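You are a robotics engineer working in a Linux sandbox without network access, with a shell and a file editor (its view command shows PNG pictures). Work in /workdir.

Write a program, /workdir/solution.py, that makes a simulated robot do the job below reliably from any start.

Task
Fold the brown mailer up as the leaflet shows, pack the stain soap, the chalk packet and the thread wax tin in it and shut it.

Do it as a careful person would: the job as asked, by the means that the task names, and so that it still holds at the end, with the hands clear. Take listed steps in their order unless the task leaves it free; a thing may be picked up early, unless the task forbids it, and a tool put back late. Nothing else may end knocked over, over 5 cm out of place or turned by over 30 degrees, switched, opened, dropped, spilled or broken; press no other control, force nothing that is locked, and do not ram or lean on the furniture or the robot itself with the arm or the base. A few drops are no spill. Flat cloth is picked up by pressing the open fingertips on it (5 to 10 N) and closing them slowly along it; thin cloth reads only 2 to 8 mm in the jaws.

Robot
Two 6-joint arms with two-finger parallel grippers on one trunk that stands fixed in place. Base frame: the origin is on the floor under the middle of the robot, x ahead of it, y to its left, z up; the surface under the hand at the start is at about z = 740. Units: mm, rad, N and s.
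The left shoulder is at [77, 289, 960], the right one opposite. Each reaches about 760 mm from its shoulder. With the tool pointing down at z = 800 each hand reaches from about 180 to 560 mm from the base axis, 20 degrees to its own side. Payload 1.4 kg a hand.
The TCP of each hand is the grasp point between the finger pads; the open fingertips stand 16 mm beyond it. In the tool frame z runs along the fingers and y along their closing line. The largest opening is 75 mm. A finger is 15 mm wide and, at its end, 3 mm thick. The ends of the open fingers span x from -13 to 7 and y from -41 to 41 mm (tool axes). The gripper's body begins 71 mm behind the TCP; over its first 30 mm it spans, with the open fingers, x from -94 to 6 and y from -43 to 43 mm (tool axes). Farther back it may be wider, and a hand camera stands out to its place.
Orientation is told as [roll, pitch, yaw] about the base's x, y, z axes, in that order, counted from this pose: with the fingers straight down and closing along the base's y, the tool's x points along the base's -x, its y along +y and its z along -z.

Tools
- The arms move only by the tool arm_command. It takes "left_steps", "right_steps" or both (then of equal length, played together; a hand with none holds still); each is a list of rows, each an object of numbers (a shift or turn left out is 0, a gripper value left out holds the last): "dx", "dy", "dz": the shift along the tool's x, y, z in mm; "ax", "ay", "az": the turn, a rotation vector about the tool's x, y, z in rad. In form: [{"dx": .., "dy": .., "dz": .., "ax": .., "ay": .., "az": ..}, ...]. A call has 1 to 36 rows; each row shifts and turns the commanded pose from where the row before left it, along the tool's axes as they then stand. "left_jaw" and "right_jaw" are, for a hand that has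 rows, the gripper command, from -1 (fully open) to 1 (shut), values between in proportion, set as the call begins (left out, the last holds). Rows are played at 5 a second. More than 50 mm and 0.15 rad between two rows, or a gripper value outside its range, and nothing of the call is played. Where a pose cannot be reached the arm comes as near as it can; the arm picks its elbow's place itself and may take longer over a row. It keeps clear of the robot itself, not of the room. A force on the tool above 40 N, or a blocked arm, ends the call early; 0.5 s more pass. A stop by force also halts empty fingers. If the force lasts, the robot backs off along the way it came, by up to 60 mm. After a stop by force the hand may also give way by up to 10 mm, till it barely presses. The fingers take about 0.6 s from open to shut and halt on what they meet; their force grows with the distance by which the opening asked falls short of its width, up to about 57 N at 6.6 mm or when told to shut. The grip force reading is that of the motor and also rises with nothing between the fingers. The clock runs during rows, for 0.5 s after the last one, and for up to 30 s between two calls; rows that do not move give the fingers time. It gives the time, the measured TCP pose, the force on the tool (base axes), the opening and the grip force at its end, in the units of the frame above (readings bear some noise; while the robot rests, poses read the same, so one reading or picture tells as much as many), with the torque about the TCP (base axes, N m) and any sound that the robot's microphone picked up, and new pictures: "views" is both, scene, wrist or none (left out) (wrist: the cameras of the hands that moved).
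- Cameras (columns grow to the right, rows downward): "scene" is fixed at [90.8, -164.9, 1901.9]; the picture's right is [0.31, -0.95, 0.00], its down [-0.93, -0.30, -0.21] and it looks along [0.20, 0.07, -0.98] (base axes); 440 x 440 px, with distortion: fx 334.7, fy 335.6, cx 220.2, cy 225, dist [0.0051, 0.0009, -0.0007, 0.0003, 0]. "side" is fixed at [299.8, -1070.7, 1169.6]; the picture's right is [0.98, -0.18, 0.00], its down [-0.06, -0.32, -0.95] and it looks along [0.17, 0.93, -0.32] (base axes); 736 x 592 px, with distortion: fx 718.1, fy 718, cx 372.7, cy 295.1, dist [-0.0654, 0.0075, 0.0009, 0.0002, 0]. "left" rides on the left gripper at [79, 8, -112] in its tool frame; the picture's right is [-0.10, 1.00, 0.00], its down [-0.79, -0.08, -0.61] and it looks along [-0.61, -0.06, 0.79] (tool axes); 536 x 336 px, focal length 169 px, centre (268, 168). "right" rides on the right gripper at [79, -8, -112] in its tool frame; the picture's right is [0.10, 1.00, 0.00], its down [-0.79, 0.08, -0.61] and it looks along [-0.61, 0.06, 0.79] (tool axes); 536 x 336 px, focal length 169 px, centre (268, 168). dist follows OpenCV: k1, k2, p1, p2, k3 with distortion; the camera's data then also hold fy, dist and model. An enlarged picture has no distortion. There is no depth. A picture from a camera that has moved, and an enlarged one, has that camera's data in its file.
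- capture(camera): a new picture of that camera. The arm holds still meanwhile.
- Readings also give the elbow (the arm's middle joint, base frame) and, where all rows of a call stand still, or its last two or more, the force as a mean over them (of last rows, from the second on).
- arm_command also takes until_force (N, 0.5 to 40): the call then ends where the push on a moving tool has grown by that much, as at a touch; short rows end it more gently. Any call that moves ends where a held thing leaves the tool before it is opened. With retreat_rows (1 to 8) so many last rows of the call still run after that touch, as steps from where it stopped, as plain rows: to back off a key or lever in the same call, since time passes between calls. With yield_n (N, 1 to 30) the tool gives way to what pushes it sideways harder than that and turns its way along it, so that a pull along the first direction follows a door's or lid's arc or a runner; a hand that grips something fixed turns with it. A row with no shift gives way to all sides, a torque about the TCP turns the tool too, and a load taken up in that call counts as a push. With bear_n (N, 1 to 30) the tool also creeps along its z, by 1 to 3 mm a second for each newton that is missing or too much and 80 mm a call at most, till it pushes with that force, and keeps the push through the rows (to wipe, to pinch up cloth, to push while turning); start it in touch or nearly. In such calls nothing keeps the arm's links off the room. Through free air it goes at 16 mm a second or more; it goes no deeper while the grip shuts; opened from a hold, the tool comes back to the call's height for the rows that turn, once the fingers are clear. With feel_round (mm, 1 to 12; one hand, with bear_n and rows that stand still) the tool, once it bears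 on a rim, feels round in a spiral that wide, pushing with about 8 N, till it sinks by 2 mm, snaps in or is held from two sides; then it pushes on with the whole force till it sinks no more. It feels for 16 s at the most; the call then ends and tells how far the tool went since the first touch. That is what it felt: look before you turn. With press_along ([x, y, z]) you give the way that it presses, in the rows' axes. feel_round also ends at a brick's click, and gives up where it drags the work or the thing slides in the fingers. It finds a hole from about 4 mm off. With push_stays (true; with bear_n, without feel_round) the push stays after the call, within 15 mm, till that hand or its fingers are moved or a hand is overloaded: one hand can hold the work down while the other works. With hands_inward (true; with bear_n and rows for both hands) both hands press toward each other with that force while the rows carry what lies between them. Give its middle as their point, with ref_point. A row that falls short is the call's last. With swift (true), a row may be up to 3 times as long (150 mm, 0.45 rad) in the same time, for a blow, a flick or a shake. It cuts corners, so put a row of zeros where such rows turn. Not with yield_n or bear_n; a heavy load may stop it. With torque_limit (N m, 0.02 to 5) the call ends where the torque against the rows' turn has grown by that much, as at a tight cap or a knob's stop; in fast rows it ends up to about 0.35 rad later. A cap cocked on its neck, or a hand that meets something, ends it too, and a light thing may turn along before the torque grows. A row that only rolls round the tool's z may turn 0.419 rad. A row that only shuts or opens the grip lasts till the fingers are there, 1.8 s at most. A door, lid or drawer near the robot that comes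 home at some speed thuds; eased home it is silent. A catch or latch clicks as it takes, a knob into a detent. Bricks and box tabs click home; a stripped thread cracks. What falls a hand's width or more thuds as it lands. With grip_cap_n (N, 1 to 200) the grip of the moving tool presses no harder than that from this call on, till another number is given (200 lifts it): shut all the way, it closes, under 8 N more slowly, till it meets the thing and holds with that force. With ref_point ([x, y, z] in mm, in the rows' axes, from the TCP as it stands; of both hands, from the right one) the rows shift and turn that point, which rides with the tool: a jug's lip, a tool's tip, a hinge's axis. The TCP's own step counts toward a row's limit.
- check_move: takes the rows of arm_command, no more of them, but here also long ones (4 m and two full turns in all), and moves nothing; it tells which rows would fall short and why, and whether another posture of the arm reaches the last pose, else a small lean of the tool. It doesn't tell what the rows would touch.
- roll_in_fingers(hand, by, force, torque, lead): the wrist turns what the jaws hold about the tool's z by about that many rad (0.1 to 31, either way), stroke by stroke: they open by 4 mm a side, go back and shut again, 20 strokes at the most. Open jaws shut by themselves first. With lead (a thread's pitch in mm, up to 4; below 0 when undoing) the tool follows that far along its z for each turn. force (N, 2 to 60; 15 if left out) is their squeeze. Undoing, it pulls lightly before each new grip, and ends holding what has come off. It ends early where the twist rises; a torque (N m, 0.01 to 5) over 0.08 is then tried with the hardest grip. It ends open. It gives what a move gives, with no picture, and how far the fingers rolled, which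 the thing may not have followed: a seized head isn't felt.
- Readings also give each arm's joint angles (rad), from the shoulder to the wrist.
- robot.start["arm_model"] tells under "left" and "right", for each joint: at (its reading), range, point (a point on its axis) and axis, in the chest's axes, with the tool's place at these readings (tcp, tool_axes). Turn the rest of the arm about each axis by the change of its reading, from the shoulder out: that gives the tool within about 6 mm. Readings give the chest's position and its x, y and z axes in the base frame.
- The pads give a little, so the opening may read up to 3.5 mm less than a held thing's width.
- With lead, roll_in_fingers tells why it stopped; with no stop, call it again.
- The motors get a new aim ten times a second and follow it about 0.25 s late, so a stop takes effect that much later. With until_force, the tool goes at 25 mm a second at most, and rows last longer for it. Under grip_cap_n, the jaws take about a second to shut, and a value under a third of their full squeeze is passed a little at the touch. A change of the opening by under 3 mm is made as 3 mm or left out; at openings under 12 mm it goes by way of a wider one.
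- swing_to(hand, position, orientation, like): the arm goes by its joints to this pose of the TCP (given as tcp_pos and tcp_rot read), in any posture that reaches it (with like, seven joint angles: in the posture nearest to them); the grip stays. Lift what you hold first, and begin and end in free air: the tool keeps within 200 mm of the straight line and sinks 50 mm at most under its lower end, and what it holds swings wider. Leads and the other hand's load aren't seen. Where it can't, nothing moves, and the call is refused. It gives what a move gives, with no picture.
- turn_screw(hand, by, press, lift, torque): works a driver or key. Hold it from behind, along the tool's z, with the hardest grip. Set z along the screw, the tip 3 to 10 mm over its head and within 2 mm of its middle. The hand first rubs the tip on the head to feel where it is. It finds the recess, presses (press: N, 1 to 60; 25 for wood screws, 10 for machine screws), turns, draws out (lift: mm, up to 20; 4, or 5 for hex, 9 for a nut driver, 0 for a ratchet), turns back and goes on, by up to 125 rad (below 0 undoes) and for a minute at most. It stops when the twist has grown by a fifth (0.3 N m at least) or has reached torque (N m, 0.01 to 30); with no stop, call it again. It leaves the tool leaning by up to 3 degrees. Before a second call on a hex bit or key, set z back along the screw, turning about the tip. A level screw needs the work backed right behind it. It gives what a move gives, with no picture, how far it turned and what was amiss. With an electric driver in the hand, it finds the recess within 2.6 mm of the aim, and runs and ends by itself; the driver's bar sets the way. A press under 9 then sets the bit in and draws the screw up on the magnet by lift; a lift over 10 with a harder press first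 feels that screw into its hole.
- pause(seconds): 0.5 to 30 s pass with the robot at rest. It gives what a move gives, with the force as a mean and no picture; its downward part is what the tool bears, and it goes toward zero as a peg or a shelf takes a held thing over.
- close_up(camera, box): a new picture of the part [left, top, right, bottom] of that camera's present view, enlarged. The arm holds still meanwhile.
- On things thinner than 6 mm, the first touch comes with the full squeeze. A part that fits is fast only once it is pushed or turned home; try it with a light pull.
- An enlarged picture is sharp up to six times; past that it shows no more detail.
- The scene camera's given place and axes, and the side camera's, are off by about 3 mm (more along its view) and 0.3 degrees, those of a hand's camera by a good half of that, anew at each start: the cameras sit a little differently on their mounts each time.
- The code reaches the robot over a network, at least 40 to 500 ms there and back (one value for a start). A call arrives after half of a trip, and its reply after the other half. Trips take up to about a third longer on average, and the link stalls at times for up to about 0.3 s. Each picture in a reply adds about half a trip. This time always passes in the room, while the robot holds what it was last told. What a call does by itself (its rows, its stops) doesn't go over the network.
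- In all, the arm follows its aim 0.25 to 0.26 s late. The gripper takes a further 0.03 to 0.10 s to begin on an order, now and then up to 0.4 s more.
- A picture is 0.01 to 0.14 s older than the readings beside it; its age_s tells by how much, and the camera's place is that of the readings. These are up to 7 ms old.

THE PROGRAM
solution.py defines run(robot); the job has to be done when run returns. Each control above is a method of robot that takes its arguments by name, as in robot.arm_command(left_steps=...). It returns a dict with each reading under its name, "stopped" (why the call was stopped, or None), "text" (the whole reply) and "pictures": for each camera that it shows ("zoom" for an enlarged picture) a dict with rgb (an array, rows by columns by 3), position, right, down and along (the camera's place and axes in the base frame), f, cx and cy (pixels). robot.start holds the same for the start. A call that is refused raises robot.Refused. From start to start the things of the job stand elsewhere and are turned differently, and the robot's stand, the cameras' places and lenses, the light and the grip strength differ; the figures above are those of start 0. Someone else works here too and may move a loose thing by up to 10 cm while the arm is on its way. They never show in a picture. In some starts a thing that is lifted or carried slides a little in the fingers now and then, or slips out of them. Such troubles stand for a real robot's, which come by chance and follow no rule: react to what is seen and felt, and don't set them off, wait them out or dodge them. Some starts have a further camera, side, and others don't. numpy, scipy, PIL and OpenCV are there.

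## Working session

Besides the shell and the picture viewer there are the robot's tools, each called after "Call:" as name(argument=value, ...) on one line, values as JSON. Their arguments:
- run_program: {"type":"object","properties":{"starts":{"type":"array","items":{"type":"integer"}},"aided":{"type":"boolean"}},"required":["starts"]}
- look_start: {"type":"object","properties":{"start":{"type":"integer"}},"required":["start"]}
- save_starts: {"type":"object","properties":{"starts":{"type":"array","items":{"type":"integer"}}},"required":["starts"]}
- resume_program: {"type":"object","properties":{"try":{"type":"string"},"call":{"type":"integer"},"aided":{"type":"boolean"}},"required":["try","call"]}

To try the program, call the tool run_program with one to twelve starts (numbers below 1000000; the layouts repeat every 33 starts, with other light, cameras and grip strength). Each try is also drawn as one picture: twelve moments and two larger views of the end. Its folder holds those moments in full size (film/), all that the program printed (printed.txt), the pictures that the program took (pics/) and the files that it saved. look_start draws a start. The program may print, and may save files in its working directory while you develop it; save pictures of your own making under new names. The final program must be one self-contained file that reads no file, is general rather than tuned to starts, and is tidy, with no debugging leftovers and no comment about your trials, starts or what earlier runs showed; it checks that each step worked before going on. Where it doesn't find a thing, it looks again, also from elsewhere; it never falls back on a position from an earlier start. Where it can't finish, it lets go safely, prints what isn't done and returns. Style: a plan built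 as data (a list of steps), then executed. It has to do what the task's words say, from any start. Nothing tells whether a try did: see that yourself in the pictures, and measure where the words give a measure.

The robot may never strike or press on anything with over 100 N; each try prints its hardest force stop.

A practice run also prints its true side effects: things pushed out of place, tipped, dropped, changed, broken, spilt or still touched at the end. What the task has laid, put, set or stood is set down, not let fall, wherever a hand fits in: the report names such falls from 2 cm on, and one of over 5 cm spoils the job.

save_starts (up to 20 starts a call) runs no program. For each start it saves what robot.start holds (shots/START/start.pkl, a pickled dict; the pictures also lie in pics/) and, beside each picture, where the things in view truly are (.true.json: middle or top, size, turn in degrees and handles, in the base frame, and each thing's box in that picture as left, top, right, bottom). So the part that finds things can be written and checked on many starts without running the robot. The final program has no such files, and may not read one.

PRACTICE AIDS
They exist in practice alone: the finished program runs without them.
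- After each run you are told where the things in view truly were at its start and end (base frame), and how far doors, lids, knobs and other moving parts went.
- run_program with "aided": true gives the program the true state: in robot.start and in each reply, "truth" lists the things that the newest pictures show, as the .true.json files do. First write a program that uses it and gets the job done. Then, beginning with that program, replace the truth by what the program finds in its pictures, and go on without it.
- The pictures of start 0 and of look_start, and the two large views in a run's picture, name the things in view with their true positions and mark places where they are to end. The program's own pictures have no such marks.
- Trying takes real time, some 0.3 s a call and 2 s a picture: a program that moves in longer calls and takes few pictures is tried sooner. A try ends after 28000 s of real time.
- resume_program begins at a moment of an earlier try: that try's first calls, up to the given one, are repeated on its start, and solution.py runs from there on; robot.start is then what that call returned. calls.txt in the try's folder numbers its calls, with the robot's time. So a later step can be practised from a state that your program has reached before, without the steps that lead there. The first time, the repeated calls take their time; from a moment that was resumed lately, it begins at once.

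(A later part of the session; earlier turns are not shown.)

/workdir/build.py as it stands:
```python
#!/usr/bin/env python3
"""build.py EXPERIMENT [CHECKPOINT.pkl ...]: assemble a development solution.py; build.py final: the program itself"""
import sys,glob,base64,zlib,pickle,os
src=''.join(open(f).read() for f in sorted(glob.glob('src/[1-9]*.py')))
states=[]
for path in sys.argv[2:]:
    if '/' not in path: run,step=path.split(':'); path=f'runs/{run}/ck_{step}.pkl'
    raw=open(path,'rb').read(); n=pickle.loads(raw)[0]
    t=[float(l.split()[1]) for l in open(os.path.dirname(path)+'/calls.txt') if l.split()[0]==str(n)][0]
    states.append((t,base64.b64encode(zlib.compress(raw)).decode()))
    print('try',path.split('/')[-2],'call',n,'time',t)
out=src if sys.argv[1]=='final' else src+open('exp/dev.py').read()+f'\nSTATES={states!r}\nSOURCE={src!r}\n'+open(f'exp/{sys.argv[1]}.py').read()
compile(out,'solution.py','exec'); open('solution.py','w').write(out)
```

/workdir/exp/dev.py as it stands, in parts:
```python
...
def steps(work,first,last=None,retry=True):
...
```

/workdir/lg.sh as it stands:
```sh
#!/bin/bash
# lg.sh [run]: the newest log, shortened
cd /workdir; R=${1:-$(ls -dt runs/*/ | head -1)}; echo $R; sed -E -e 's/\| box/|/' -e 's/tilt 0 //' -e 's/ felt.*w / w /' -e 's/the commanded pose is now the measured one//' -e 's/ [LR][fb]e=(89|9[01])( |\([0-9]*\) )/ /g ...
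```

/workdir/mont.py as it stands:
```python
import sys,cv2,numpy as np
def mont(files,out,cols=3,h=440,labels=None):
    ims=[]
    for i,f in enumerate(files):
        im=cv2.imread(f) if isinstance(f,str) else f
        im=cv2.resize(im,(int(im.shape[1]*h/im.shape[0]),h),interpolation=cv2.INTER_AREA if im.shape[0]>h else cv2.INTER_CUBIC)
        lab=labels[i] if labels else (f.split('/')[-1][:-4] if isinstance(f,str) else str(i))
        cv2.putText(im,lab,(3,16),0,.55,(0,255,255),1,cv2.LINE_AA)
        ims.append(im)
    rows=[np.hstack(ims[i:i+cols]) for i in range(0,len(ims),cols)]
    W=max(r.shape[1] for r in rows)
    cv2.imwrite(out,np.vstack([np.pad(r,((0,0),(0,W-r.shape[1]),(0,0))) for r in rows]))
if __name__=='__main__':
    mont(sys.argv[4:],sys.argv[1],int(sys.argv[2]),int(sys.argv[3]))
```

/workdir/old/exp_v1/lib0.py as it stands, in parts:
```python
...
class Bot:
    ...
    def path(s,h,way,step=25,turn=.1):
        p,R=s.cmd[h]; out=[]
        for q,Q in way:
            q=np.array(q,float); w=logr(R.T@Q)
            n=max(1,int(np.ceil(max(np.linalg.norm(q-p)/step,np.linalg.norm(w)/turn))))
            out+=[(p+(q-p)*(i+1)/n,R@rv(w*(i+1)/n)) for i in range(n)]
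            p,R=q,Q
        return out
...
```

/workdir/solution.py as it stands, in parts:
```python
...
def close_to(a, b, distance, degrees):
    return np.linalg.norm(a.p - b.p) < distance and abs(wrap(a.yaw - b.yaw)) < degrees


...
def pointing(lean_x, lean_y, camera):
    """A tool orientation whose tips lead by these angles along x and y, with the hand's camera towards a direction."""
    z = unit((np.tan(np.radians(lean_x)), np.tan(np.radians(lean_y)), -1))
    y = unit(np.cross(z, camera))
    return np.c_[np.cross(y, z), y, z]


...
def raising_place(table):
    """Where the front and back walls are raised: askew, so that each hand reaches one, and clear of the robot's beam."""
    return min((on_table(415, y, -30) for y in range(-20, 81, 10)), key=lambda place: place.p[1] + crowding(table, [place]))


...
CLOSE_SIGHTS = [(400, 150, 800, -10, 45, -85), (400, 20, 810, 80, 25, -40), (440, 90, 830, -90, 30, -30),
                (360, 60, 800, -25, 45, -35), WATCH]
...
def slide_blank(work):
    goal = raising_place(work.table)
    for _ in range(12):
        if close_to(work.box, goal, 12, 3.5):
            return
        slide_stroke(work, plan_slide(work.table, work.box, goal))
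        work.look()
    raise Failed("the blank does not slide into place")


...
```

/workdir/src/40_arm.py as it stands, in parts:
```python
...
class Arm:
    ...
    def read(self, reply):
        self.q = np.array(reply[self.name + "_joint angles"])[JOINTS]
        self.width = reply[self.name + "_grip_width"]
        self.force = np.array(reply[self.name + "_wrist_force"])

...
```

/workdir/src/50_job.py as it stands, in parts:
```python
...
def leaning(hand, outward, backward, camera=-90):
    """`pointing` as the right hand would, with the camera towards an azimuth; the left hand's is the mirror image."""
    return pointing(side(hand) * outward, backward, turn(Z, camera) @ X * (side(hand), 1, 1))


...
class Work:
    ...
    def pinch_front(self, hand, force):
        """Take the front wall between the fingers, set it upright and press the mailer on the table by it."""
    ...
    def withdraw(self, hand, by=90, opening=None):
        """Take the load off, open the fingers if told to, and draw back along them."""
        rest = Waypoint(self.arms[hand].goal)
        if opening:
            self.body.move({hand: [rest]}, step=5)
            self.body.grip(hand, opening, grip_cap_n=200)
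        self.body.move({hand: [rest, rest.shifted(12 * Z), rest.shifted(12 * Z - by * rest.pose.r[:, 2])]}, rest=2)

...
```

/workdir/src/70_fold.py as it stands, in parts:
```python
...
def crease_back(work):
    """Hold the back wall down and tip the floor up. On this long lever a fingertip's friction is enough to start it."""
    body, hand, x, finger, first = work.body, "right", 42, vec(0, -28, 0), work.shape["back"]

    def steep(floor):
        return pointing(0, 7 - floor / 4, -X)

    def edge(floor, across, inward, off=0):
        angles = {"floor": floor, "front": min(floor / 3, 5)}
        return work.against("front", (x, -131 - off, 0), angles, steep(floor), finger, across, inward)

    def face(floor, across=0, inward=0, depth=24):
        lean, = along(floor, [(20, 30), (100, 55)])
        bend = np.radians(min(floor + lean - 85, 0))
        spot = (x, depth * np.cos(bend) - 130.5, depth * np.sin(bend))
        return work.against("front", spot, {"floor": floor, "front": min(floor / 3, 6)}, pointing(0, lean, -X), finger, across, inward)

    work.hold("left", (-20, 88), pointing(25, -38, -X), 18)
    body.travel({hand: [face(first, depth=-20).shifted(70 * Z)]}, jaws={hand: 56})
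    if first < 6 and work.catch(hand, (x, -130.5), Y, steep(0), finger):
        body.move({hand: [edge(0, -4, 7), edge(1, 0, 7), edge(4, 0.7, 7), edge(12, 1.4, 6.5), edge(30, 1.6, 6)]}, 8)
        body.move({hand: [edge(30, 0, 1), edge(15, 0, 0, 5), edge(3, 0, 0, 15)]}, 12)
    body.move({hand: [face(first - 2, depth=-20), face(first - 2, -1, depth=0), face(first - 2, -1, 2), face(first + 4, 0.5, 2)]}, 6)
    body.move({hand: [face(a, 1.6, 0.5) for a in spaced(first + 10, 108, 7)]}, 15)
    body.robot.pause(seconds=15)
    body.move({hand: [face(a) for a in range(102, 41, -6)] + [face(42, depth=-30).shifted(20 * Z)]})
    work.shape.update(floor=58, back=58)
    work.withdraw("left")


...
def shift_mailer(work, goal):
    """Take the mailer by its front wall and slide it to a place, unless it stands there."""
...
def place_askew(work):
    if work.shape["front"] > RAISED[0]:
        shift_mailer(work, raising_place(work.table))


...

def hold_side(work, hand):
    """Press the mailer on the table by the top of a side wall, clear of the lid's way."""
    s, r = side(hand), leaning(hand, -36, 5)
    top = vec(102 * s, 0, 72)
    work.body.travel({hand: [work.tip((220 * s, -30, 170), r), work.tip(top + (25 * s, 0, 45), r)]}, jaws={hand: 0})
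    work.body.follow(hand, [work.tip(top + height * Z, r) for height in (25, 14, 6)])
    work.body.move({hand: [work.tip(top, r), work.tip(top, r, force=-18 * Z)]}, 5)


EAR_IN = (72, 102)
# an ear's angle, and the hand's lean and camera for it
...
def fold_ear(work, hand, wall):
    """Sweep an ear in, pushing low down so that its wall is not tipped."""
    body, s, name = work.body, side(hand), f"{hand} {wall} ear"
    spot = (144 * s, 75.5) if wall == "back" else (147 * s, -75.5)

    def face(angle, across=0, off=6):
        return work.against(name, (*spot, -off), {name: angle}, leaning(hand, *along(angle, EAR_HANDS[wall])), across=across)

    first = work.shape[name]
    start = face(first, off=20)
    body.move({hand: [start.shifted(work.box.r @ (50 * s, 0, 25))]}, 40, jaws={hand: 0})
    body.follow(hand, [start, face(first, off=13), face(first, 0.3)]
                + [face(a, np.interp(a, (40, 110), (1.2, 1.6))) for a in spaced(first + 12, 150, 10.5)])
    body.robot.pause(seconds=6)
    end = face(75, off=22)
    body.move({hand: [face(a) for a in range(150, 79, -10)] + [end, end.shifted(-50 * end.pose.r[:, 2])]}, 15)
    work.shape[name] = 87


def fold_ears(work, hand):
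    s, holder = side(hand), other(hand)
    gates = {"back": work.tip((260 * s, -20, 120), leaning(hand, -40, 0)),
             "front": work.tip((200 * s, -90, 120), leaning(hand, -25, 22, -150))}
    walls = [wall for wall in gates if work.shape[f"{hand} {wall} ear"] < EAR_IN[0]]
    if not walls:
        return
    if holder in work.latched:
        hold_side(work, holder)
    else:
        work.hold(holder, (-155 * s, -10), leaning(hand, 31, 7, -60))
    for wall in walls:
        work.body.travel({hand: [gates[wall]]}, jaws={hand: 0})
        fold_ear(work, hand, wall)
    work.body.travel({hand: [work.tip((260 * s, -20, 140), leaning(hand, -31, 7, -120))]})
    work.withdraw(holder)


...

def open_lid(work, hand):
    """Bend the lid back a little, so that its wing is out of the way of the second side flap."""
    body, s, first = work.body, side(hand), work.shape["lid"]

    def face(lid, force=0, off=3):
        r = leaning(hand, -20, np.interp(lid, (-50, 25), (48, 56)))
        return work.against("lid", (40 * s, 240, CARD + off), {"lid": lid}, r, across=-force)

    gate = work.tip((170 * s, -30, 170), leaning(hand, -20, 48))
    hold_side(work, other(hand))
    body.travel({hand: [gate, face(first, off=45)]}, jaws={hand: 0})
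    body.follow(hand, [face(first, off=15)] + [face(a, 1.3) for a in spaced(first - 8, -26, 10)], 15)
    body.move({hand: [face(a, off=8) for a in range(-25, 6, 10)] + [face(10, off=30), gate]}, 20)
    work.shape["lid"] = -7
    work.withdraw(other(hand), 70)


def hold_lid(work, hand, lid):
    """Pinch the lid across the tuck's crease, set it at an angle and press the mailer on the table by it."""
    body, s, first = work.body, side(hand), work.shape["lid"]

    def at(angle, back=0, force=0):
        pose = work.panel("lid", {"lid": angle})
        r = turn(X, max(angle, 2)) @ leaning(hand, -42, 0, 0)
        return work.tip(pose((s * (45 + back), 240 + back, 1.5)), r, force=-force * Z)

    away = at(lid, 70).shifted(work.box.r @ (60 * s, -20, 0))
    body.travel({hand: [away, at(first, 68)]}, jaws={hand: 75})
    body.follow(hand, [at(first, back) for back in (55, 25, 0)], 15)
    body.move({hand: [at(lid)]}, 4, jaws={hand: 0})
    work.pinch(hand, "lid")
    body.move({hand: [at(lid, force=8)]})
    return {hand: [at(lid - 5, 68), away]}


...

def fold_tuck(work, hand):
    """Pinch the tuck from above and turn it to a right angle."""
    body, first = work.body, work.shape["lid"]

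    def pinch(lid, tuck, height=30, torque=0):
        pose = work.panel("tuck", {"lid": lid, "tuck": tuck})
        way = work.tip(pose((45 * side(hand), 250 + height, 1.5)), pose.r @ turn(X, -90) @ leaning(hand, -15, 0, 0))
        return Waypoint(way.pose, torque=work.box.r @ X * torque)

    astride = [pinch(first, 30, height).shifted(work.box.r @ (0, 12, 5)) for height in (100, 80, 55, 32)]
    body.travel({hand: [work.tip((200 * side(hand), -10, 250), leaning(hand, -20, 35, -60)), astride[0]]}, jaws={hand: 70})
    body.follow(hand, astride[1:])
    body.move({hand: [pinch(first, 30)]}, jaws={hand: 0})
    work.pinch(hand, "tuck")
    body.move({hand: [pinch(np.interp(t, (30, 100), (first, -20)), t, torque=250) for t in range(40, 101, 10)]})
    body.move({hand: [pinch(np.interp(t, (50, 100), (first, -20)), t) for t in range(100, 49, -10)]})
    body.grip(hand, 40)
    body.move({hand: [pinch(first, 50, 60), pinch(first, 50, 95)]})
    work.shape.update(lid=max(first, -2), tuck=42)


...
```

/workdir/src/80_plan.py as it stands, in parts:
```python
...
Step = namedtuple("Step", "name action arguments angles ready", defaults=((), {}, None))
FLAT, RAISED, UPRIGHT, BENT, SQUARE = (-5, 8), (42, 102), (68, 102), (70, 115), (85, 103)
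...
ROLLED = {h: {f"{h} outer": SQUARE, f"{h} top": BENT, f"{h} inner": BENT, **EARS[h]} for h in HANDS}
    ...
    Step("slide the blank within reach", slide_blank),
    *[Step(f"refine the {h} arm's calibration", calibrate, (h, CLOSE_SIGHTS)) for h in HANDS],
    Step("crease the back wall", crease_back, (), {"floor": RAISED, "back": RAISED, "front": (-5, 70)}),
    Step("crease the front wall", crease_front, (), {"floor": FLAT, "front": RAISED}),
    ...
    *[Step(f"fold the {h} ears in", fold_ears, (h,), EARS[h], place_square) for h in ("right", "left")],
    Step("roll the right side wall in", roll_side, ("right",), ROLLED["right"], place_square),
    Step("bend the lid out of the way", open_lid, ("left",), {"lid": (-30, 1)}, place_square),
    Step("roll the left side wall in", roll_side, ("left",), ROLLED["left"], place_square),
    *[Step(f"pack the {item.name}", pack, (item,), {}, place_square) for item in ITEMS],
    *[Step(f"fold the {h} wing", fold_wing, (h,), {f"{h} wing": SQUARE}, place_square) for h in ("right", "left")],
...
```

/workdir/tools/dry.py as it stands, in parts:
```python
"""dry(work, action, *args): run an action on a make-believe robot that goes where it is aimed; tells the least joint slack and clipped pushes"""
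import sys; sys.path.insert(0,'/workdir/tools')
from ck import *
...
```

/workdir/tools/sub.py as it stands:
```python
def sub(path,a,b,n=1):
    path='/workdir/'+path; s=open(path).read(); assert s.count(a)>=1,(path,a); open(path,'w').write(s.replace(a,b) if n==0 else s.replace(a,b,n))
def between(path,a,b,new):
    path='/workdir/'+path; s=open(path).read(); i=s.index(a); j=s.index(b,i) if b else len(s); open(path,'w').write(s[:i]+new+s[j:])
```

```bash
cd /workdir; NOITEM=1 ./lg.sh
```

```text
runs/109_start10/
[190] fold_back: floor=0 front=85 back=83 Lfe=-5 Rfe=-5 Lbe=-1 | 411 -9 -31 err 1.3 -3.9 0.4
[205] fold_ears_r: floor=0 front=86 Lfe=-5 Rfe=-5 | 392 3 -89 err 1.4 -3.6 -0.4
    231 fold_ear:1552 r tip [ 193.5 -105.6   33.7] miss [ -1.5 -17.5  -5.6] read [ 0.7 -1.  -1.6] w 0.0
[233] fold_ear1552: floor=0 front=85 back=68(82) Lfe=-5 Rfe=-5 Lbe=-1 | 390 2 -90 err 3.4 -2.6 0.6
    234 fold_ear:1553 r tip [146.  -90.8  15.8] miss [ 1.  -2.6  1.5] read [-1.6 -0.8 -2.7] w 0.0
[236] fold_ear1553: floor=0 front=85 back=68(82) Lfe=-5 Rfe=-5 Lbe=-1 | 390 2 -90 err 3.4 -2.6 0.6
    237 fold_ear:1553 r tip [143.2 -74.3  18.5] miss [-2.4  6.9  3.6] read [ 0.1  2.7 -2.5] w 0.0
[239] fold_ear1553: floor=0 front=85 back=68(82) Lfe=-5 Rfe=-2 Lbe=-1 | 390 2 -90 err 3.4 -2.6 0.6
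    240 fold_ear:1553 r tip [145.2 -73.3  16.2] miss [-0.9  0.9  0.7] read [ 1.9  2.9 -2.1] w 0.0
[242] fold_ear1553: floor=0 front=85 back=68(82) Lfe=-5 Rfe=-1(-5) Lbe=-1 | 390 2 -90 err 3.4 -2.6 0.6
    243 fold_ear:1553 r tip [148.6 -59.5  17.3] miss [1.  5.  0.9] read [ 1.3  4.  -2.5] w 0.0
[245] fold_ear1553: floor=0 front=85 back=68(82) Lfe=-5 Rfe=12(-5) Lbe=-1 | 390 2 -90 err 3.4 -2.6 0.6
    246 fold_ear:1553 r tip [148.1 -57.9  17.6] miss [ 1.  -1.9  0.5] read [ 1.3  4.4 -2.3] w 0.0
[248] fold_ear1553: floor=0 front=85 back=68(82) Lfe=-5 Rfe=14(-5) Lbe=-1 | 390 2 -90 err 3.4 -2.6 0.6
    249 fold_ear:1553 r tip [147.  -49.4  18.5] miss [ 1.9 -1.7  0.7] read [ 0.   3.6 -1.9] w 0.0
[251] fold_ear1553: floor=0 front=85 back=68(82) Lfe=-5 Rfe=24(-5) Lbe=-1 | 390 2 -90 err 3.4 -2.6 0.6
    252 fold_ear:1553 r tip [144.1 -40.5  18.6] miss [ 2.3 -0.5  0. ] read [-0.5  4.8 -3. ] w 0.0
[254] fold_ear1553: floor=0 front=86 back=68(82) Lfe=-5 Rfe=34(-5) Lbe=-1 | 390 2 -90 err 3.4 -2.6 0.6
    255 fold_ear:1553 r tip [139.6 -31.1  19.6] miss [2.5 2.  0.4] read [-1.4  3.3 -2.3] w 0.0
[257] fold_ear1553: floor=0 front=86 back=68(82) Lfe=-5 Rfe=47(-5) Lbe=-1 | 390 2 -90 err 3.4 -2.6 0.6
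    258 fold_ear:1553 r tip [133.6 -25.1  18.6] miss [ 2.4  1.8 -1. ] read [-1.4  3.4 -1.9] w 0.0
[260] fold_ear1553: floor=0 front=86 back=68(82) Lfe=-5 Rfe=57(-5) Lbe=-1 | 390 2 -90 err 3.4 -2.6 0.6
    261 fold_ear:1553 r tip [124.5 -20.4  20.2] miss [0.2 1.6 0.1] read [-1.7  4.  -1.4] w 0.0
[263] fold_ear1553: floor=0 front=85 back=68(82) Lfe=-5 Rfe=70(-5) Lbe=-1 | 390 2 -90 err 3.4 -2.6 0.6
    264 fold_ear:1553 r tip [117.  -19.   20.5] miss [ 0.3 -0.7  0.1] read [-1.5  4.7 -2.2] w 0.0
[266] fold_ear1553: floor=0 front=85 back=68(82) Lfe=-5 Rfe=79(-5) Lbe=-1 | 390 2 -90 err 3.4 -2.6 0.6
    267 fold_ear:1553 r tip [108.5 -17.1  19.4] miss [-0.1 -1.  -1.2] read [-1.9  4.1 -1.4] w 0.0
[269] fold_ear1553: floor=0 front=85 back=68(82) Lfe=-5 Rfe=90(-5) Lbe=-1 | 390 2 -90 err 3.4 -2.6 0.6
    270 fold_ear:1553 r tip [ 98.9 -16.   20.1] miss [-1.2 -0.7 -0.6] read [-1.9  3.5 -1.9] w 0.0
[272] fold_ear1553: floor=0 front=84 back=68(82) Lfe=-5 Rfe=101(-5) Lbe=-1 | 390 2 -90 err 3.4 -2.6 0.6
    273 fold_ear:1553 r tip [ 91.  -19.3  19.7] miss [-0.7 -3.3 -0.9] read [-3.1  3.8 -3. ] w 0.0
[275] fold_ear1553: floor=0 front=82 back=68(82) Lfe=-5 Rfe=111(-5) Lbe=-1 | 390 2 -90 err 3.4 -2.6 0.6
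    276 fold_ear:1553 r tip [ 83.  -19.2  20.3] miss [-0.5 -1.  -0.2] read [-1.7  3.4 -3.3] w 0.0
[278] fold_ear1553: floor=0 front=82 back=68(82) Lfe=-5 Rfe=120(-5) Lbe=-1 | 390 2 -90 err 3.4 -2.6 0.6
    279 fold_ear:1553 r tip [ 76.8 -23.7  19.5] miss [ 0.9 -1.8 -0.6] read [-1.1  3.  -1.8] w 0.0
[281] fold_ear1553: floor=0 front=81(84) back=68(82) Lfe=-5 Rfe=129(-5) Lbe=-1 | 390 2 -90 err 3.4 -2.6 0.6
    282 fold_ear:1553 r tip [ 68.8 -25.4  20.5] miss [-0.2  1.4  0.8] read [-2.5 -0.9 -1.5] w 0.0
[284] fold_ear1553: floor=0 front=80(84) back=68(82) Lfe=-5 Rfe=136(-5) Lbe=-1 | 390 2 -90 err 3.4 -2.6 0.6
    285 fold_ear:1553 r tip [ 62.5 -36.2  17.3] miss [-0.6 -3.4 -1.9] read [-1.6 -0.3 -2.6] w 0.0
[287] fold_ear1553: floor=0 front=80(84) back=68(82) Lfe=-5 Rfe=150(-5) Lbe=-1 | 390 2 -90 err 3.4 -2.6 0.6
    289 fold_ear:1557 r tip [161.1 -30.8  58.9] miss [-1.5  2.2 -1.5] read [ 1.1 -4.2  1.4] w 0.0
[291] fold_ear1557: floor=0 front=82 back=68(82) Lfe=-5 Rfe=89(-5) Lbe=-1 | 390 2 -90 err 3.4 -2.6 0.6
[297] fold_ears_r: floor=0 front=82 back=68 Lfe=-5 | 390 1 -90 err 1.5 -3.4 0.1
[349] fold_ears_l: floor=0 front=78 back=70 Lbe=92 | 390 4 -90 err 1.2 -3.9 0.4
   note 398 ['heard: click, click']
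[411] roll_side_r: floor=0 front=88 Rtop=85(90) Rinner=95(90) | 390 2 -88 err 0.5 -3.2 0.2
[427] open_lid_l: floor=0 front=88 back=92 Rtop=85(90) lid=1(4) | 417 39 -94 err 1.2 -3.8 0.3
[427] TROUBLE in open_lid_l : <run_path>.Failed: the lid stands at 4 degrees @ []
     l tip [-205.4 -153.4  302.4] miss [ 0.1 -1.7  2.4] read [-3.1  0.7  3.4] w 75.0
     r tip [ 292.2 -118.2  303.8] miss [-1.2  1.4  3.8] read [ 2.  -2.5 -2.5] w 75.0
[429] trouble: floor=0 front=88 back=92 Rtop=85(90) lid=1(4) | 417 39 -94 err 1.2 -3.8 0.3
[432] open_lid_l: floor=0 front=88 back=92 Rtop=85(90) lid=1(4) | 417 39 -94 err 1.1 -3.8 0.3
[447] open_lid_l: floor=0 front=90 back=92 Rtop=85(90) Rinner=95(90) | 388 3 -90 err 1.3 -3.5 -0.3
[465] open_lid_l: floor=0 front=89 back=90 Rtop=84(90) lid=0(4) | 417 44 -99 err 1.5 -4.4 0.0
[465] TROUBLE in open_lid_l : <run_path>.Failed: the lid stands at 4 degrees @ []
     l tip [-185.2 -170.4  300.8] miss [ 1.  -0.8  0.8] read [-1.9 -0.5  3.3] w 75.0
     r tip [304.3 -91.3 302.5] miss [-3.3  0.4  2.5] read [ 1.1 -0.6 -1.7] w 74.8
[467] trouble: floor=0 front=89 Rtop=84(90) lid=0(4) | 417 44 -99 err 1.5 -4.4 0.0
[470] open_lid_l: floor=0 front=89 Rtop=84(90) lid=0(4) | 417 44 -99 err 1.7 -4.6 0.1
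[485] open_lid_l: floor=0 front=90 back=90 Rtop=84(90) Rinner=95(90) | 385 7 -90 err 1.9 -3.9 0.2
[502] open_lid_l: floor=0 front=90 back=90 Rtop=84(90) lid=0(4) | 390 27 -84 err 2.1 -3.9 0.0
[502] TROUBLE in open_lid_l : <run_path>.Failed: the lid stands at 4 degrees @ []
     l tip [-235.8  -87.5  302.3] miss [1.7 0.1 2.3] read [-1.6  1.   4. ] w 74.4
     r tip [ 258.7 -138.4  302.4] miss [-1.1  1.8  2.4] read [ 0.2 -2.2 -2.4] w 75.0
[504] trouble: floor=0 front=90 back=90 Rtop=84(90) lid=0(4) | 390 27 -84 err 2.1 -3.9 0.0
[507] open_lid_l: floor=0 front=90 back=90 Rtop=84(90) lid=0(4) | 390 27 -84 err 1.9 -4.2 0.0
[524] open_lid_l: floor=0 front=89 back=90 Rtop=84(90) lid=-0(4) | 395 51 -79 err 1.9 -4.0 -0.1
[524] TROUBLE in open_lid_l : <run_path>.Failed: the lid stands at 4 degrees @ []
     l tip [-220.5  -77.7  301.7] miss [ 0.9 -1.3  1.7] read [-2.3  2.9  3.7] w 75.0
     r tip [ 268.6 -172.7  303.8] miss [-0.9 -1.7  3.8] read [ 1.  -2.  -2.8] w 74.8
[526] trouble: floor=0 front=89 back=90 Rtop=84(90) lid=-0(4) | 395 51 -79 err 1.9 -4.0 -0.1
[529] open_lid_l: floor=0 front=89 back=90 Rtop=84(90) lid=-0(4) | 395 51 -79 err 2.0 -4.1 -0.1
[544] open_lid_l: floor=0 front=90 back=92 Rtop=84(90) Rinner=95(90) | 386 7 -90 err 1.4 -3.8 0.4
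[561] open_lid_l: floor=0 front=89 back=92 Rtop=84(90) lid=-1(4) | 414 43 -97 err 1.0 -3.7 0.4
[561] TROUBLE in open_lid_l : <run_path>.Failed: the lid stands at 4 degrees @ []
     l tip [-193.2 -158.   303.1] miss [0.5 0.4 3.1] read [-1.4  0.3  3. ] w 74.6
     r tip [299.1 -99.8 304. ] miss [-3.7  0.9  4. ] read [ 1.5 -1.  -2.2] w 74.6
[563] trouble: floor=0 front=89 back=92 Rtop=84(90) lid=-1(4) | 414 43 -97 err 1.0 -3.7 0.4
[566] open_lid_l: floor=0 front=89 back=92 Rtop=84(90) lid=-1(4) | 414 43 -97 err 1.0 -4.0 0.4
[581] open_lid_l: floor=0 front=90 back=90 Rtop=84(90) Rinner=95(90) | 391 9 -90 err 1.5 -4.4 0.1
[598] open_lid_l: floor=0 front=88 back=92 Rtop=84(90) lid=-0 | 396 27 -85 err 1.2 -3.6 0.6
[598] TROUBLE in open_lid_l : <run_path>.Failed: the lid stands at 3 degrees @ []
     l tip [-235.8  -94.1  302.5] miss [1.2 0.3 2.5] read [-1.8 -0.6  2.6] w 75.0
     r tip [ 257.6 -143.6  302.9] miss [-2.9 -0.2  2.9] read [ 2.3 -1.9 -2.5] w 74.8
[600] trouble: floor=0 front=88 back=92 Rtop=84(90) lid=-0 | 396 27 -85 err 1.2 -3.6 0.6
GAVE UP at open_lid_l
```

```bash
cd /workdir; cat > exp/t1.py <<'EOF'
def experiment(work,nxt):
    global TRACE,STOP
    STOP=True
    TRACE=lambda f,l,n: 3 if f in ('open_lid','hold_side') else 0
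    steps(work,nxt,'open_lid_l')
EOF
python3 build.py t1 109_start10:open_lid_l
```

```text
try 109_start10 call 411 time 756.3
```

Call:
resume_program(try="109_start10", call=411, aided=true)

```text
start 10: the program ran to its end; ended at 786 s after 29 calls; force stops 0; side effects: none; picture: runs/110_start10/film.png
truly, at the start (base frame, mm): brown mailer middle [356.0, -152.0, 741.0], turned -81.0 degrees; stain soap middle [274.0, 190.0, 749.0], turned -127.0 degrees; brown mailer inside top [360.0, -152.0, 743.0], turned -81.0 degrees; chalk packet middle [461.0, 257.0, 748.0], turned -2.0 degrees; thread wax tin middle [445.0, -458.0, 748.0], turned -133.0 degrees; brown mailer left inner wall middle [322.0, 58.0, 741.0], turned to 0.0 degrees (shut 90.0, open 0.0); brown mailer left wall top middle [328.0, 21.0, 741.0], turned to 0.0 degrees (shut 90.0, open 0.0); brown mailer left outer wall middle [334.0, -16.0, 741.0], turned to 0.0 degrees (shut 90.0, open 0.0); brown mailer left front ear middle [242.0, -41.0, 741.0], turned to -0.0 degrees (shut 90.0, open 0.0); brown mailer front wall middle [261.0, -167.0, 741.0], turned to 0.0 degrees (shut 90.0, open 0.0); brown mailer left back ear middle [429.0, -11.0, 741.0], turned to 0.0 degrees (shut 90.0, open 0.0); brown mailer right front ear middle [282.0, -293.0, 741.0], turned to -0.0 degrees (shut 90.0, open 0.0); brown mailer right outer wall middle [378.0, -289.0, 741.0], turned to 0.0 degrees (shut 90.0, open 0.0); brown mailer back wall middle [451.0, -137.0, 741.0], turned to -0.0 degrees (shut 90.0, open 0.0); brown mailer right wall top middle [384.0, -326.0, 741.0], turned to 0.0 degrees (shut 90.0, open 0.0); brown mailer right back ear middle [469.0, -263.0, 741.0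], turned to 0.0 degrees (shut 90.0, open 0.0)
truly, at the end (base frame, mm): brown mailer middle [402.0, 26.0, 741.0], turned -85.0 degrees; stain soap middle [301.0, 370.0, 749.0], turned 134.0 degrees; brown mailer inside top [406.0, 27.0, 743.0], turned -85.0 degrees; chalk packet middle [437.0, 369.0, 748.0], turned 10.0 degrees; thread wax tin middle [445.0, -458.0, 748.0], turned -133.0 degrees; brown mailer left lid wing middle [452.0, 149.0, 871.0], turned to 0.3 degrees (shut 90.0, open 0.0); brown mailer tuck flap middle [463.0, 31.0, 961.0], turned to 0.0 degrees (shut 90.0, open 0.0); brown mailer right lid wing middle [474.0, -86.0, 871.0], turned to -1.5 degrees (shut 90.0, open 0.0); brown mailer left front ear middle [359.0, 123.0, 776.0], turned to 89.3 degrees (shut 90.0, open 0.0); brown mailer right wall top middle [411.0, -74.0, 811.0], turned to 84.7 degrees (shut 90.0, open 0.0); brown mailer left inner wall middle [384.0, 239.0, 742.0], turned to -0.2 degrees (shut 90.0, open 0.0); brown mailer left wall top middle [387.0, 201.0, 742.0], turned to 0.3 degrees (shut 90.0, open 0.0); brown mailer right front ear middle [376.0, -77.0, 776.0], turned to 89.5 degrees (shut 90.0, open 0.0); brown mailer left back ear middle [427.0, 128.0, 774.0], turned to 91.3 degrees (shut 90.0, open 0.0); brown mailer left outer wall middle [390.0, 164.0, 742.0], turned to 0.0 degrees (shut 90.0, open 0.0); brown mailer lid middle [463.0, 31.0, 870.0], turned to -0.6 degrees (shut 90.0, open 0.0)
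truly, parts that move: brown mailer left inner wall turns from 90 (shut) to 0 (open) degrees: 0 at the start, -0.2 to 0 on the way, -0.2 at the end; brown mailer left wall top turns from 90 (shut) to 0 (open) degrees: 0 at the start, 0 to 0.9 on the way, 0.3 at the end; brown mailer left outer wall turns from 90 (shut) to 0 (open) degrees: 0 at the start, -0.1 to 0.3 on the way, 0 at the end; brown mailer left front ear turns from 90 (shut) to 0 (open) degrees: -0 at the start, -5.2 to 152.7 on the way, 89.3 at the end; brown mailer front wall turns from 90 (shut) to 0 (open) degrees: 0 at the start, 0 to 88 on the way, 88 at the end; brown mailer left back ear turns from 90 (shut) to 0 (open) degrees: 0 at the start, -14 to 155.7 on the way, 91.3 at the end; brown mailer right front ear turns from 90 (shut) to 0 (open) degrees: -0 at the start, -5.2 to 151.6 on the way, 89.5 at the end; brown mailer right outer wall turns from 90 (shut) to 0 (open) degrees: 0 at the start, -0.1 to 90.4 on the way, 89.6 at the end
Trouble at 'bend the lid out of the way': the lid stands at 3 degrees.
```

```bash
cd /workdir; NOITEM=1 ./lg.sh; R=$(ls -dt runs/*/ | head -1); python3 mont.py v/a.png 4 380 $R/s00[046789]*.jpg $R/s01[0123]*.jpg
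```

```text
runs/110_start10/
    412 hold_side:1531 r tip [127.3  -3.7 119.2] miss [ 0.3 -3.7  2.2] read [ 0.6  0.6 -1.7] w 0.0
[413] hold_side1531: floor=0 front=88 back=91 Lbe=92 Rtop=85(90) Rinner=95(90) | 390 2 -88 err 0.5 -3.2 0.2
    414 hold_side:1532 r tip [103.7  10.1 108.6] miss [ 1.7 10.1 11.6] read [-1.8  0.2 -4.8] w 0.0
[415] hold_side1532: floor=0 front=88 back=91 Lbe=92 Rtop=85(90) Rinner=95(90) | 390 13 -85 err 0.5 -14.2 -2.8
    416 hold_side:1532 r tip [104.9  -7.2  76.8] miss [ 2.9 -7.2 -9.2] read [-1.  -1.  -0.7] w 0.0
[417] hold_side1532: floor=0 front=88 back=91 Rtop=85(90) Rinner=95(90) | 393 20 -82 err -2.5 -21.2 -5.8
    418 hold_side:1532 r tip [104.4  -5.   76.2] miss [ 2.4 -5.  -1.8] read [-1.   1.3 -1.6] w 0.0
[419] hold_side1532: floor=0 front=88 back=91 Rtop=85(90) Rinner=95(90) | 393 20 -82 err -2.5 -21.2 -5.8
    420 hold_side:1533 r tip [115.2  23.   54.2] miss [ 13.2  23.  -17.8] read [ -1.3  -0.4 -10.3] w 0.0
[421] hold_side1533: floor=3 front=88 back=91 Rtop=85(90) Rinner=95(90) Rwing=-4(0) | 387 15 -78 tilt 3 err 3.5 -16.2 -9.8
    422 open_lid:1708 l tip [-36.   12.8 184.3] miss [ 4.  -8.5  2.8] read [3.5 3.1 0.7] w 0.0
[423] open_lid1708: floor=4 front=88 back=91 Rtop=85(90) Rinner=95(90) Rwing=-2 | 384 14 -76 tilt 4 err 6.5 -15.2 -11.8
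    424 open_lid:1709 l tip [-38.3  48.8 185.4] miss [ 1.7 -2.5  5. ] read [2.4 3.5 0.3] w 0.0
[425] open_lid1709: floor=4 front=88 back=91 Rtop=85(90) Rinner=95(90) Rwing=-2 | 384 14 -76 tilt 4 err 6.5 -15.2 -11.8
    426 open_lid:1709 l tip [-42.1  82.  183. ] miss [-2.1  3.5  3.9] read [2.2 3.8 0.3] w 0.0
[427] open_lid1709: floor=7(1) front=88 back=91 Rtop=85(90) Rinner=95(90) Rwing=-2 | 399 28 -86 tilt 7 err -8.5 -29.2 -1.8
    428 open_lid:1709 l tip [-41.2  97.8 175.9] miss [-1.2  2.5  0.4] read [3.1 4.6 1.7] w 0.0
[429] open_lid1709: floor=10(1) front=88 back=91 Rtop=85(90) Rinner=95(90) | 402 27 -86 tilt 10 err -11.5 -28.2 -1.8
    430 open_lid:1709 l tip [-39.8 110.6 167.6] miss [ 0.2 -0.7 -1.6] read [2.9 3.9 1.3] w 0.0
[431] open_lid1709: floor=14(1) front=88 back=91 Rtop=85(90) Rinner=95(90) | 403 27 -86 tilt 14 err -12.5 -28.2 -1.8
    432 open_lid:1710 l tip [-167.3  -28.   174.2] miss [2.7 2.  4.2] read [-2.5 -3.  -0.8] w 0.0
[433] open_lid1710: floor=0 front=88 back=91 Rbe=90 Rtop=85(90) Rinner=95(90) | 401 26 -86 err -10.5 -27.2 -1.8
[438] open_lid_l: floor=0 front=88 back=92 Rtop=85(90) lid=-1(3) | 402 26 -85 err 1.4 -3.7 0.0
[438] TROUBLE in open_lid_l : <run_path>.Failed: the lid stands at 3 degrees @ []
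     l tip [-237.5 -105.4  302.7] miss [ 0.1 -2.4  2.7] read [-2.9 -0.2  3.9] w 75.0
     r tip [ 261.1 -145.5  303.6] miss [0.8 1.3 3.6] read [ 1.1 -1.1 -2.6] w 75.0
[440] trouble: floor=0 front=88 back=92 Rtop=85(90) lid=-1(3) | 402 26 -85 err 1.4 -3.7 0.0
```

View /workdir/v/a.png

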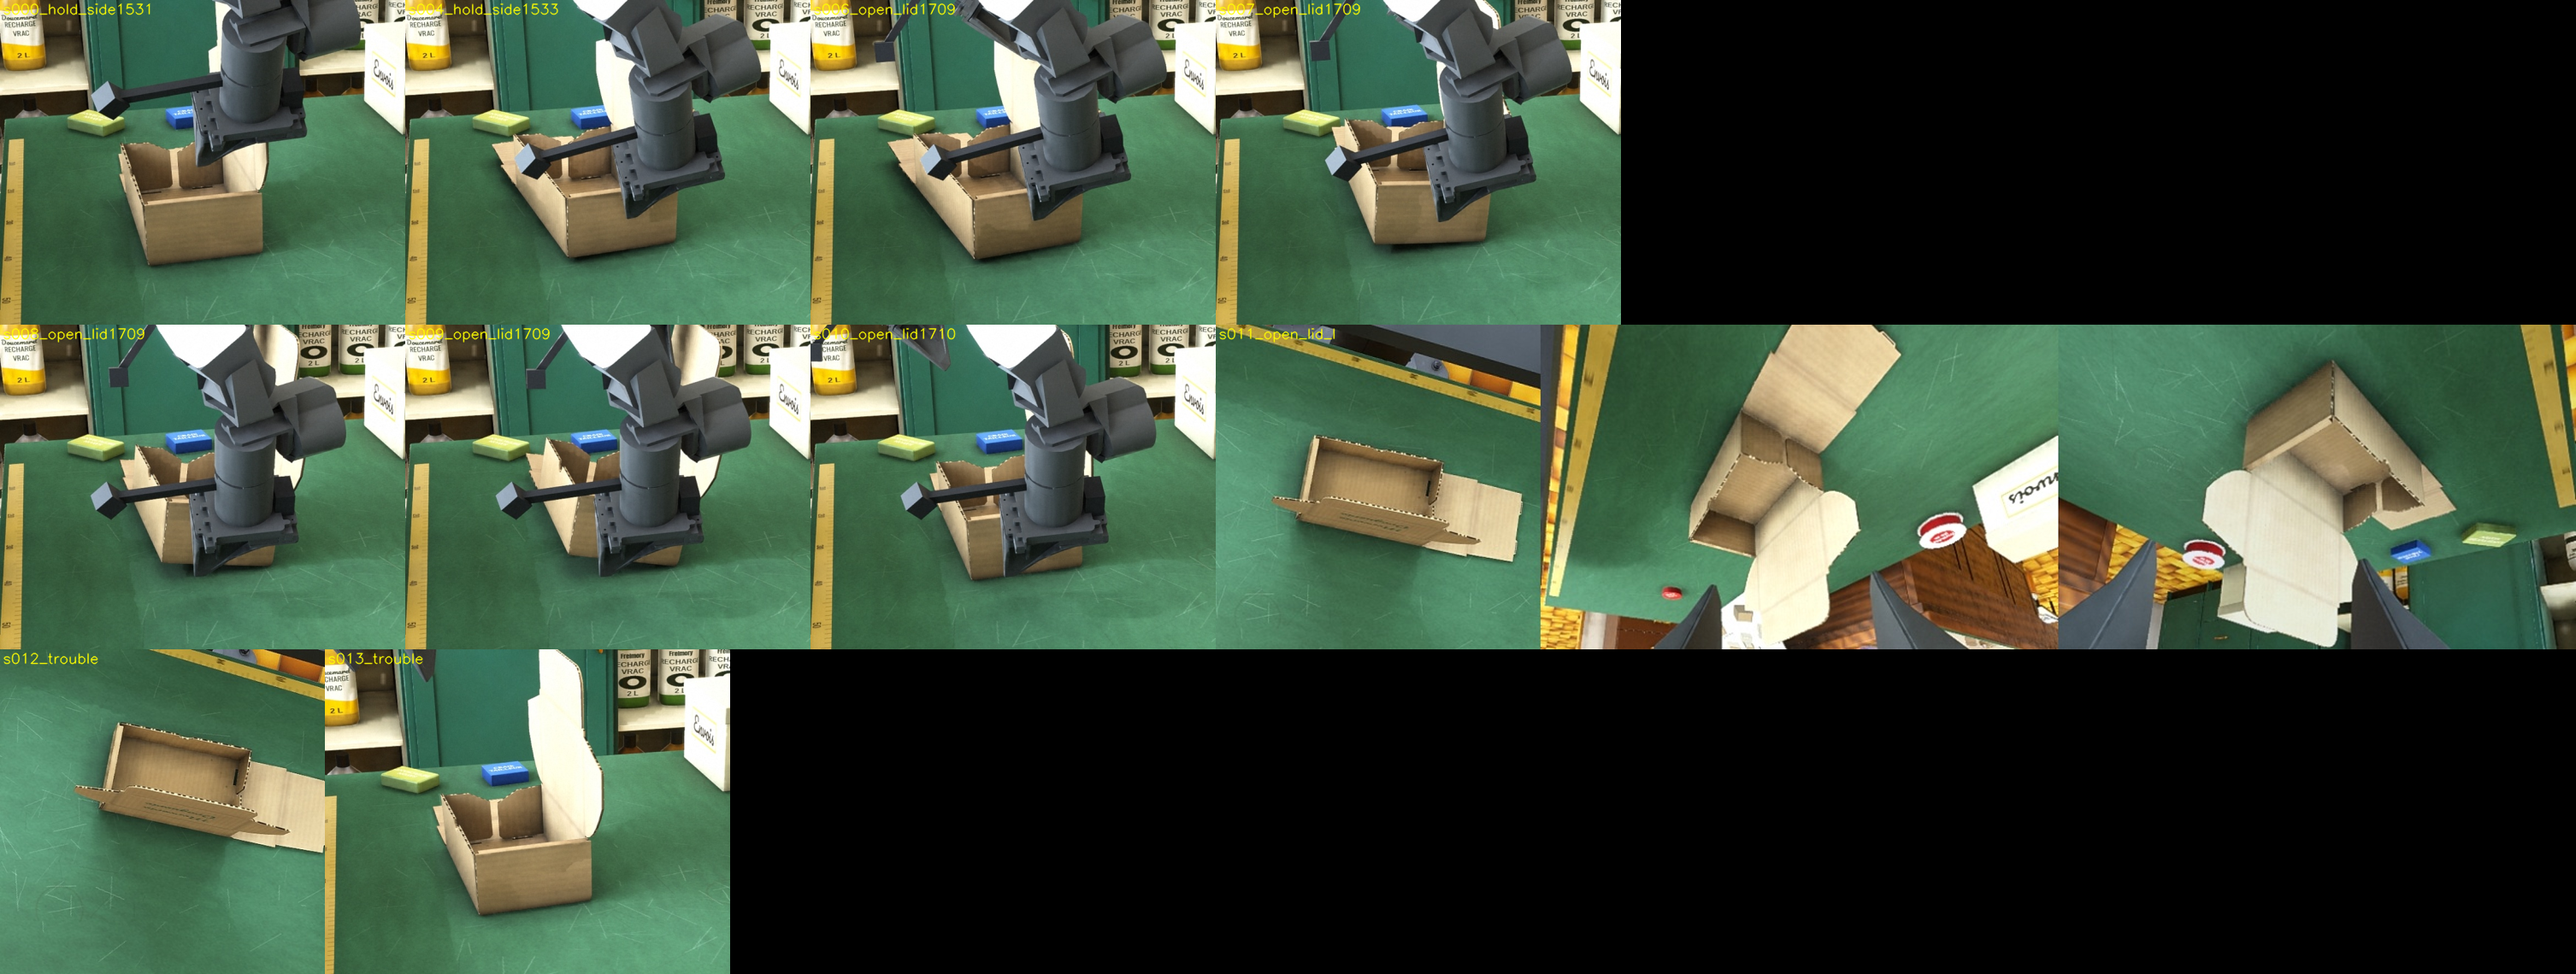

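```bash
cd /workdir; cat > /tmp/e.py <<'EOF'
import sys; sys.path.insert(0,'/workdir/tools')
from sub import *
F='src/70_fold.py'
between(F,'def open_lid','def hold_lid','')
s=open('/workdir/'+F).read(); i=s.index('def hold_side'); j=s.index('EAR_IN = '); hs=s[i:j]; s=s[:i]+s[j:]
s=s.replace('def fold_tuck',hs+'def fold_tuck',1); open('/workdir/'+F,'w').write(s)
sub(F,'        hold_side(work, holder)\n','        work.pinch_front(holder, 19)\n')
sub(F,'''leaning(hand, -31, 7, -120))]})
    work.withdraw(holder)''','''leaning(hand, -31, 7, -120))]})
    work.withdraw(holder, opening=44 * (holder in work.latched))''')
sub(F,'EAR_IN = (72, 102)','EAR_IN = (76, 104)')
sub(F,'work.shape[name] = 87','work.shape[name] = 89')
P='src/80_plan.py'
between(P,'    Step("roll the right','    *[Step(f"pack the','''    *[Step(f"roll the {h} side wall in", roll_side, (h,), ROLLED[h], place_square) for h in ("right", "left")],
''')
EOF
python3 /tmp/e.py; NOITEM=1 N=400 W=250 ./lg.sh runs/104_start7 | sed -n '/calibrate_r_5/,/fold_front/p' | head -30; grep -h "40 N\|force stop" runs/10[0-4]*/log.txt | grep TROUBLE | cut -c1-60,200-330
```

```text
[138] calibrate_r_5:  | 419 -12 -29 err -1.1 -8.7 -0.1
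   note 148 ['stopped in row 27 (left hand): the force on the tool passed its limit at 40 N (the readings are from after the stop); ']
[148] TROUBLE in crease_back : <run_path>.Failed: an arm was stopped in row 27 (left hand): the force on the tool passed its limit at 40 N (the readings are from after the stop) @ ['crease_back:1412', 'move:831', 'drive:801', 'play:1979', 'play:779']
     l tip [-20.6  90.6   4.9] miss [0. 0. 0.] read [ 0.3 -2.4 -3.5] w 0.0
     r tip [ 44.1  80.1 184.9] miss [0. 0. 0.] read [-2.5 -3.1  0.2] w 56.0
[150] trouble: floor=89(0) front=4(0) back=89(0) | 449 40 -29 tilt 89 err -31.1 -60.7 -0.1
[159] crease_back: floor=37 front=1 back=37 | 455 82 -10 tilt 37 err -0.9 -9.0 -0.2
[171] crease_back: floor=55 front=1 back=55 Lfe=0 Rfe=0 Lbe=0 | 458 94 -10 tilt 55 err -0.5 -9.5 -0.1
[186] crease_front: floor=0 front=57 back=51 Lfe=0 Lbe=0 | 446 63 -9 err -0.9 -9.1 0.0
[198] TROUBLE in fold_front : <run_path>.Failed: the right hand cannot reach [485.  38. 794.] @ ['fold_front:1452', 'follow:837', 'move:828', 'reach:677']
[171] TROUBLE in slide_blank : <run_path>.Failed: an arm was, 'slide_stroke:1171', 'move:829', 'drive:799', 'play:1992', 'play:777']
[92] TROUBLE in slide_blank : <run_path>.Failed: an arm was  'slide_stroke:1171', 'move:829', 'drive:799', 'play:1992', 'play:777']
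[101] TROUBLE in slide_blank : <run_path>.Failed: an arm was, 'slide_stroke:1171', 'move:829', 'drive:799', 'play:1992', 'play:777']
[110] TROUBLE in slide_blank : <run_path>.Failed: an arm was, 'slide_stroke:1171', 'move:829', 'drive:799', 'play:1992', 'play:777']
[119] TROUBLE in slide_blank : <run_path>.Failed: an arm was, 'slide_stroke:1171', 'move:829', 'drive:799', 'play:1992', 'play:777']
[128] TROUBLE in slide_blank : <run_path>.Failed: an arm was, 'slide_stroke:1171', 'move:829', 'drive:799', 'play:1992', 'play:777']
[137] TROUBLE in slide_blank : <run_path>.Failed: an arm was, 'slide_stroke:1171', 'move:829', 'drive:799', 'play:1992', 'play:777']
[327] TROUBLE in roll_side_r : <run_path>.Failed: an arm was'squeeze:1602', 'move:831', 'drive:801', 'play:1979', 'play:779']
[148] TROUBLE in crease_back : <run_path>.Failed: an arm was, 'move:831', 'drive:801', 'play:1979', 'play:779']
```

```bash
cd /workdir; cat > /tmp/e.py <<'EOF'
import sys; sys.path.insert(0,'/workdir/tools')
from sub import *
F='src/70_fold.py'
sub(F,'pointing(25, -38, -X), 18)','pointing(25, -38, -X), 15)')
sub(F,'''    if work.shape["front"] > RAISED[0]:
        shift_mailer(work, raising_place(work.table))
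''','''    goal = raising_place(work.table)
    if work.shape["front"] > RAISED[0]:
        shift_mailer(work, goal)
    elif work.shape["floor"] < FLAT[1] and not close_to(work.box, goal, 25, 8):
        slide_blank(work)
''')
P='src/80_plan.py'
sub(P,'calibrate, (h, CLOSE_SIGHTS))','calibrate, (h, CLOSE_SIGHTS), {}, place_askew)')
sub(P,'"front": (-5, 70)})','"front": (-5, 70)}, place_askew)')
EOF
python3 /tmp/e.py; cat exp/all.py; python3 build.py all; python3 -m pyflakes solution.py 2>&1 | head
```

```text
def experiment(work,nxt):
    steps(work,nxt)
python3.13: No module named pyflakes
```

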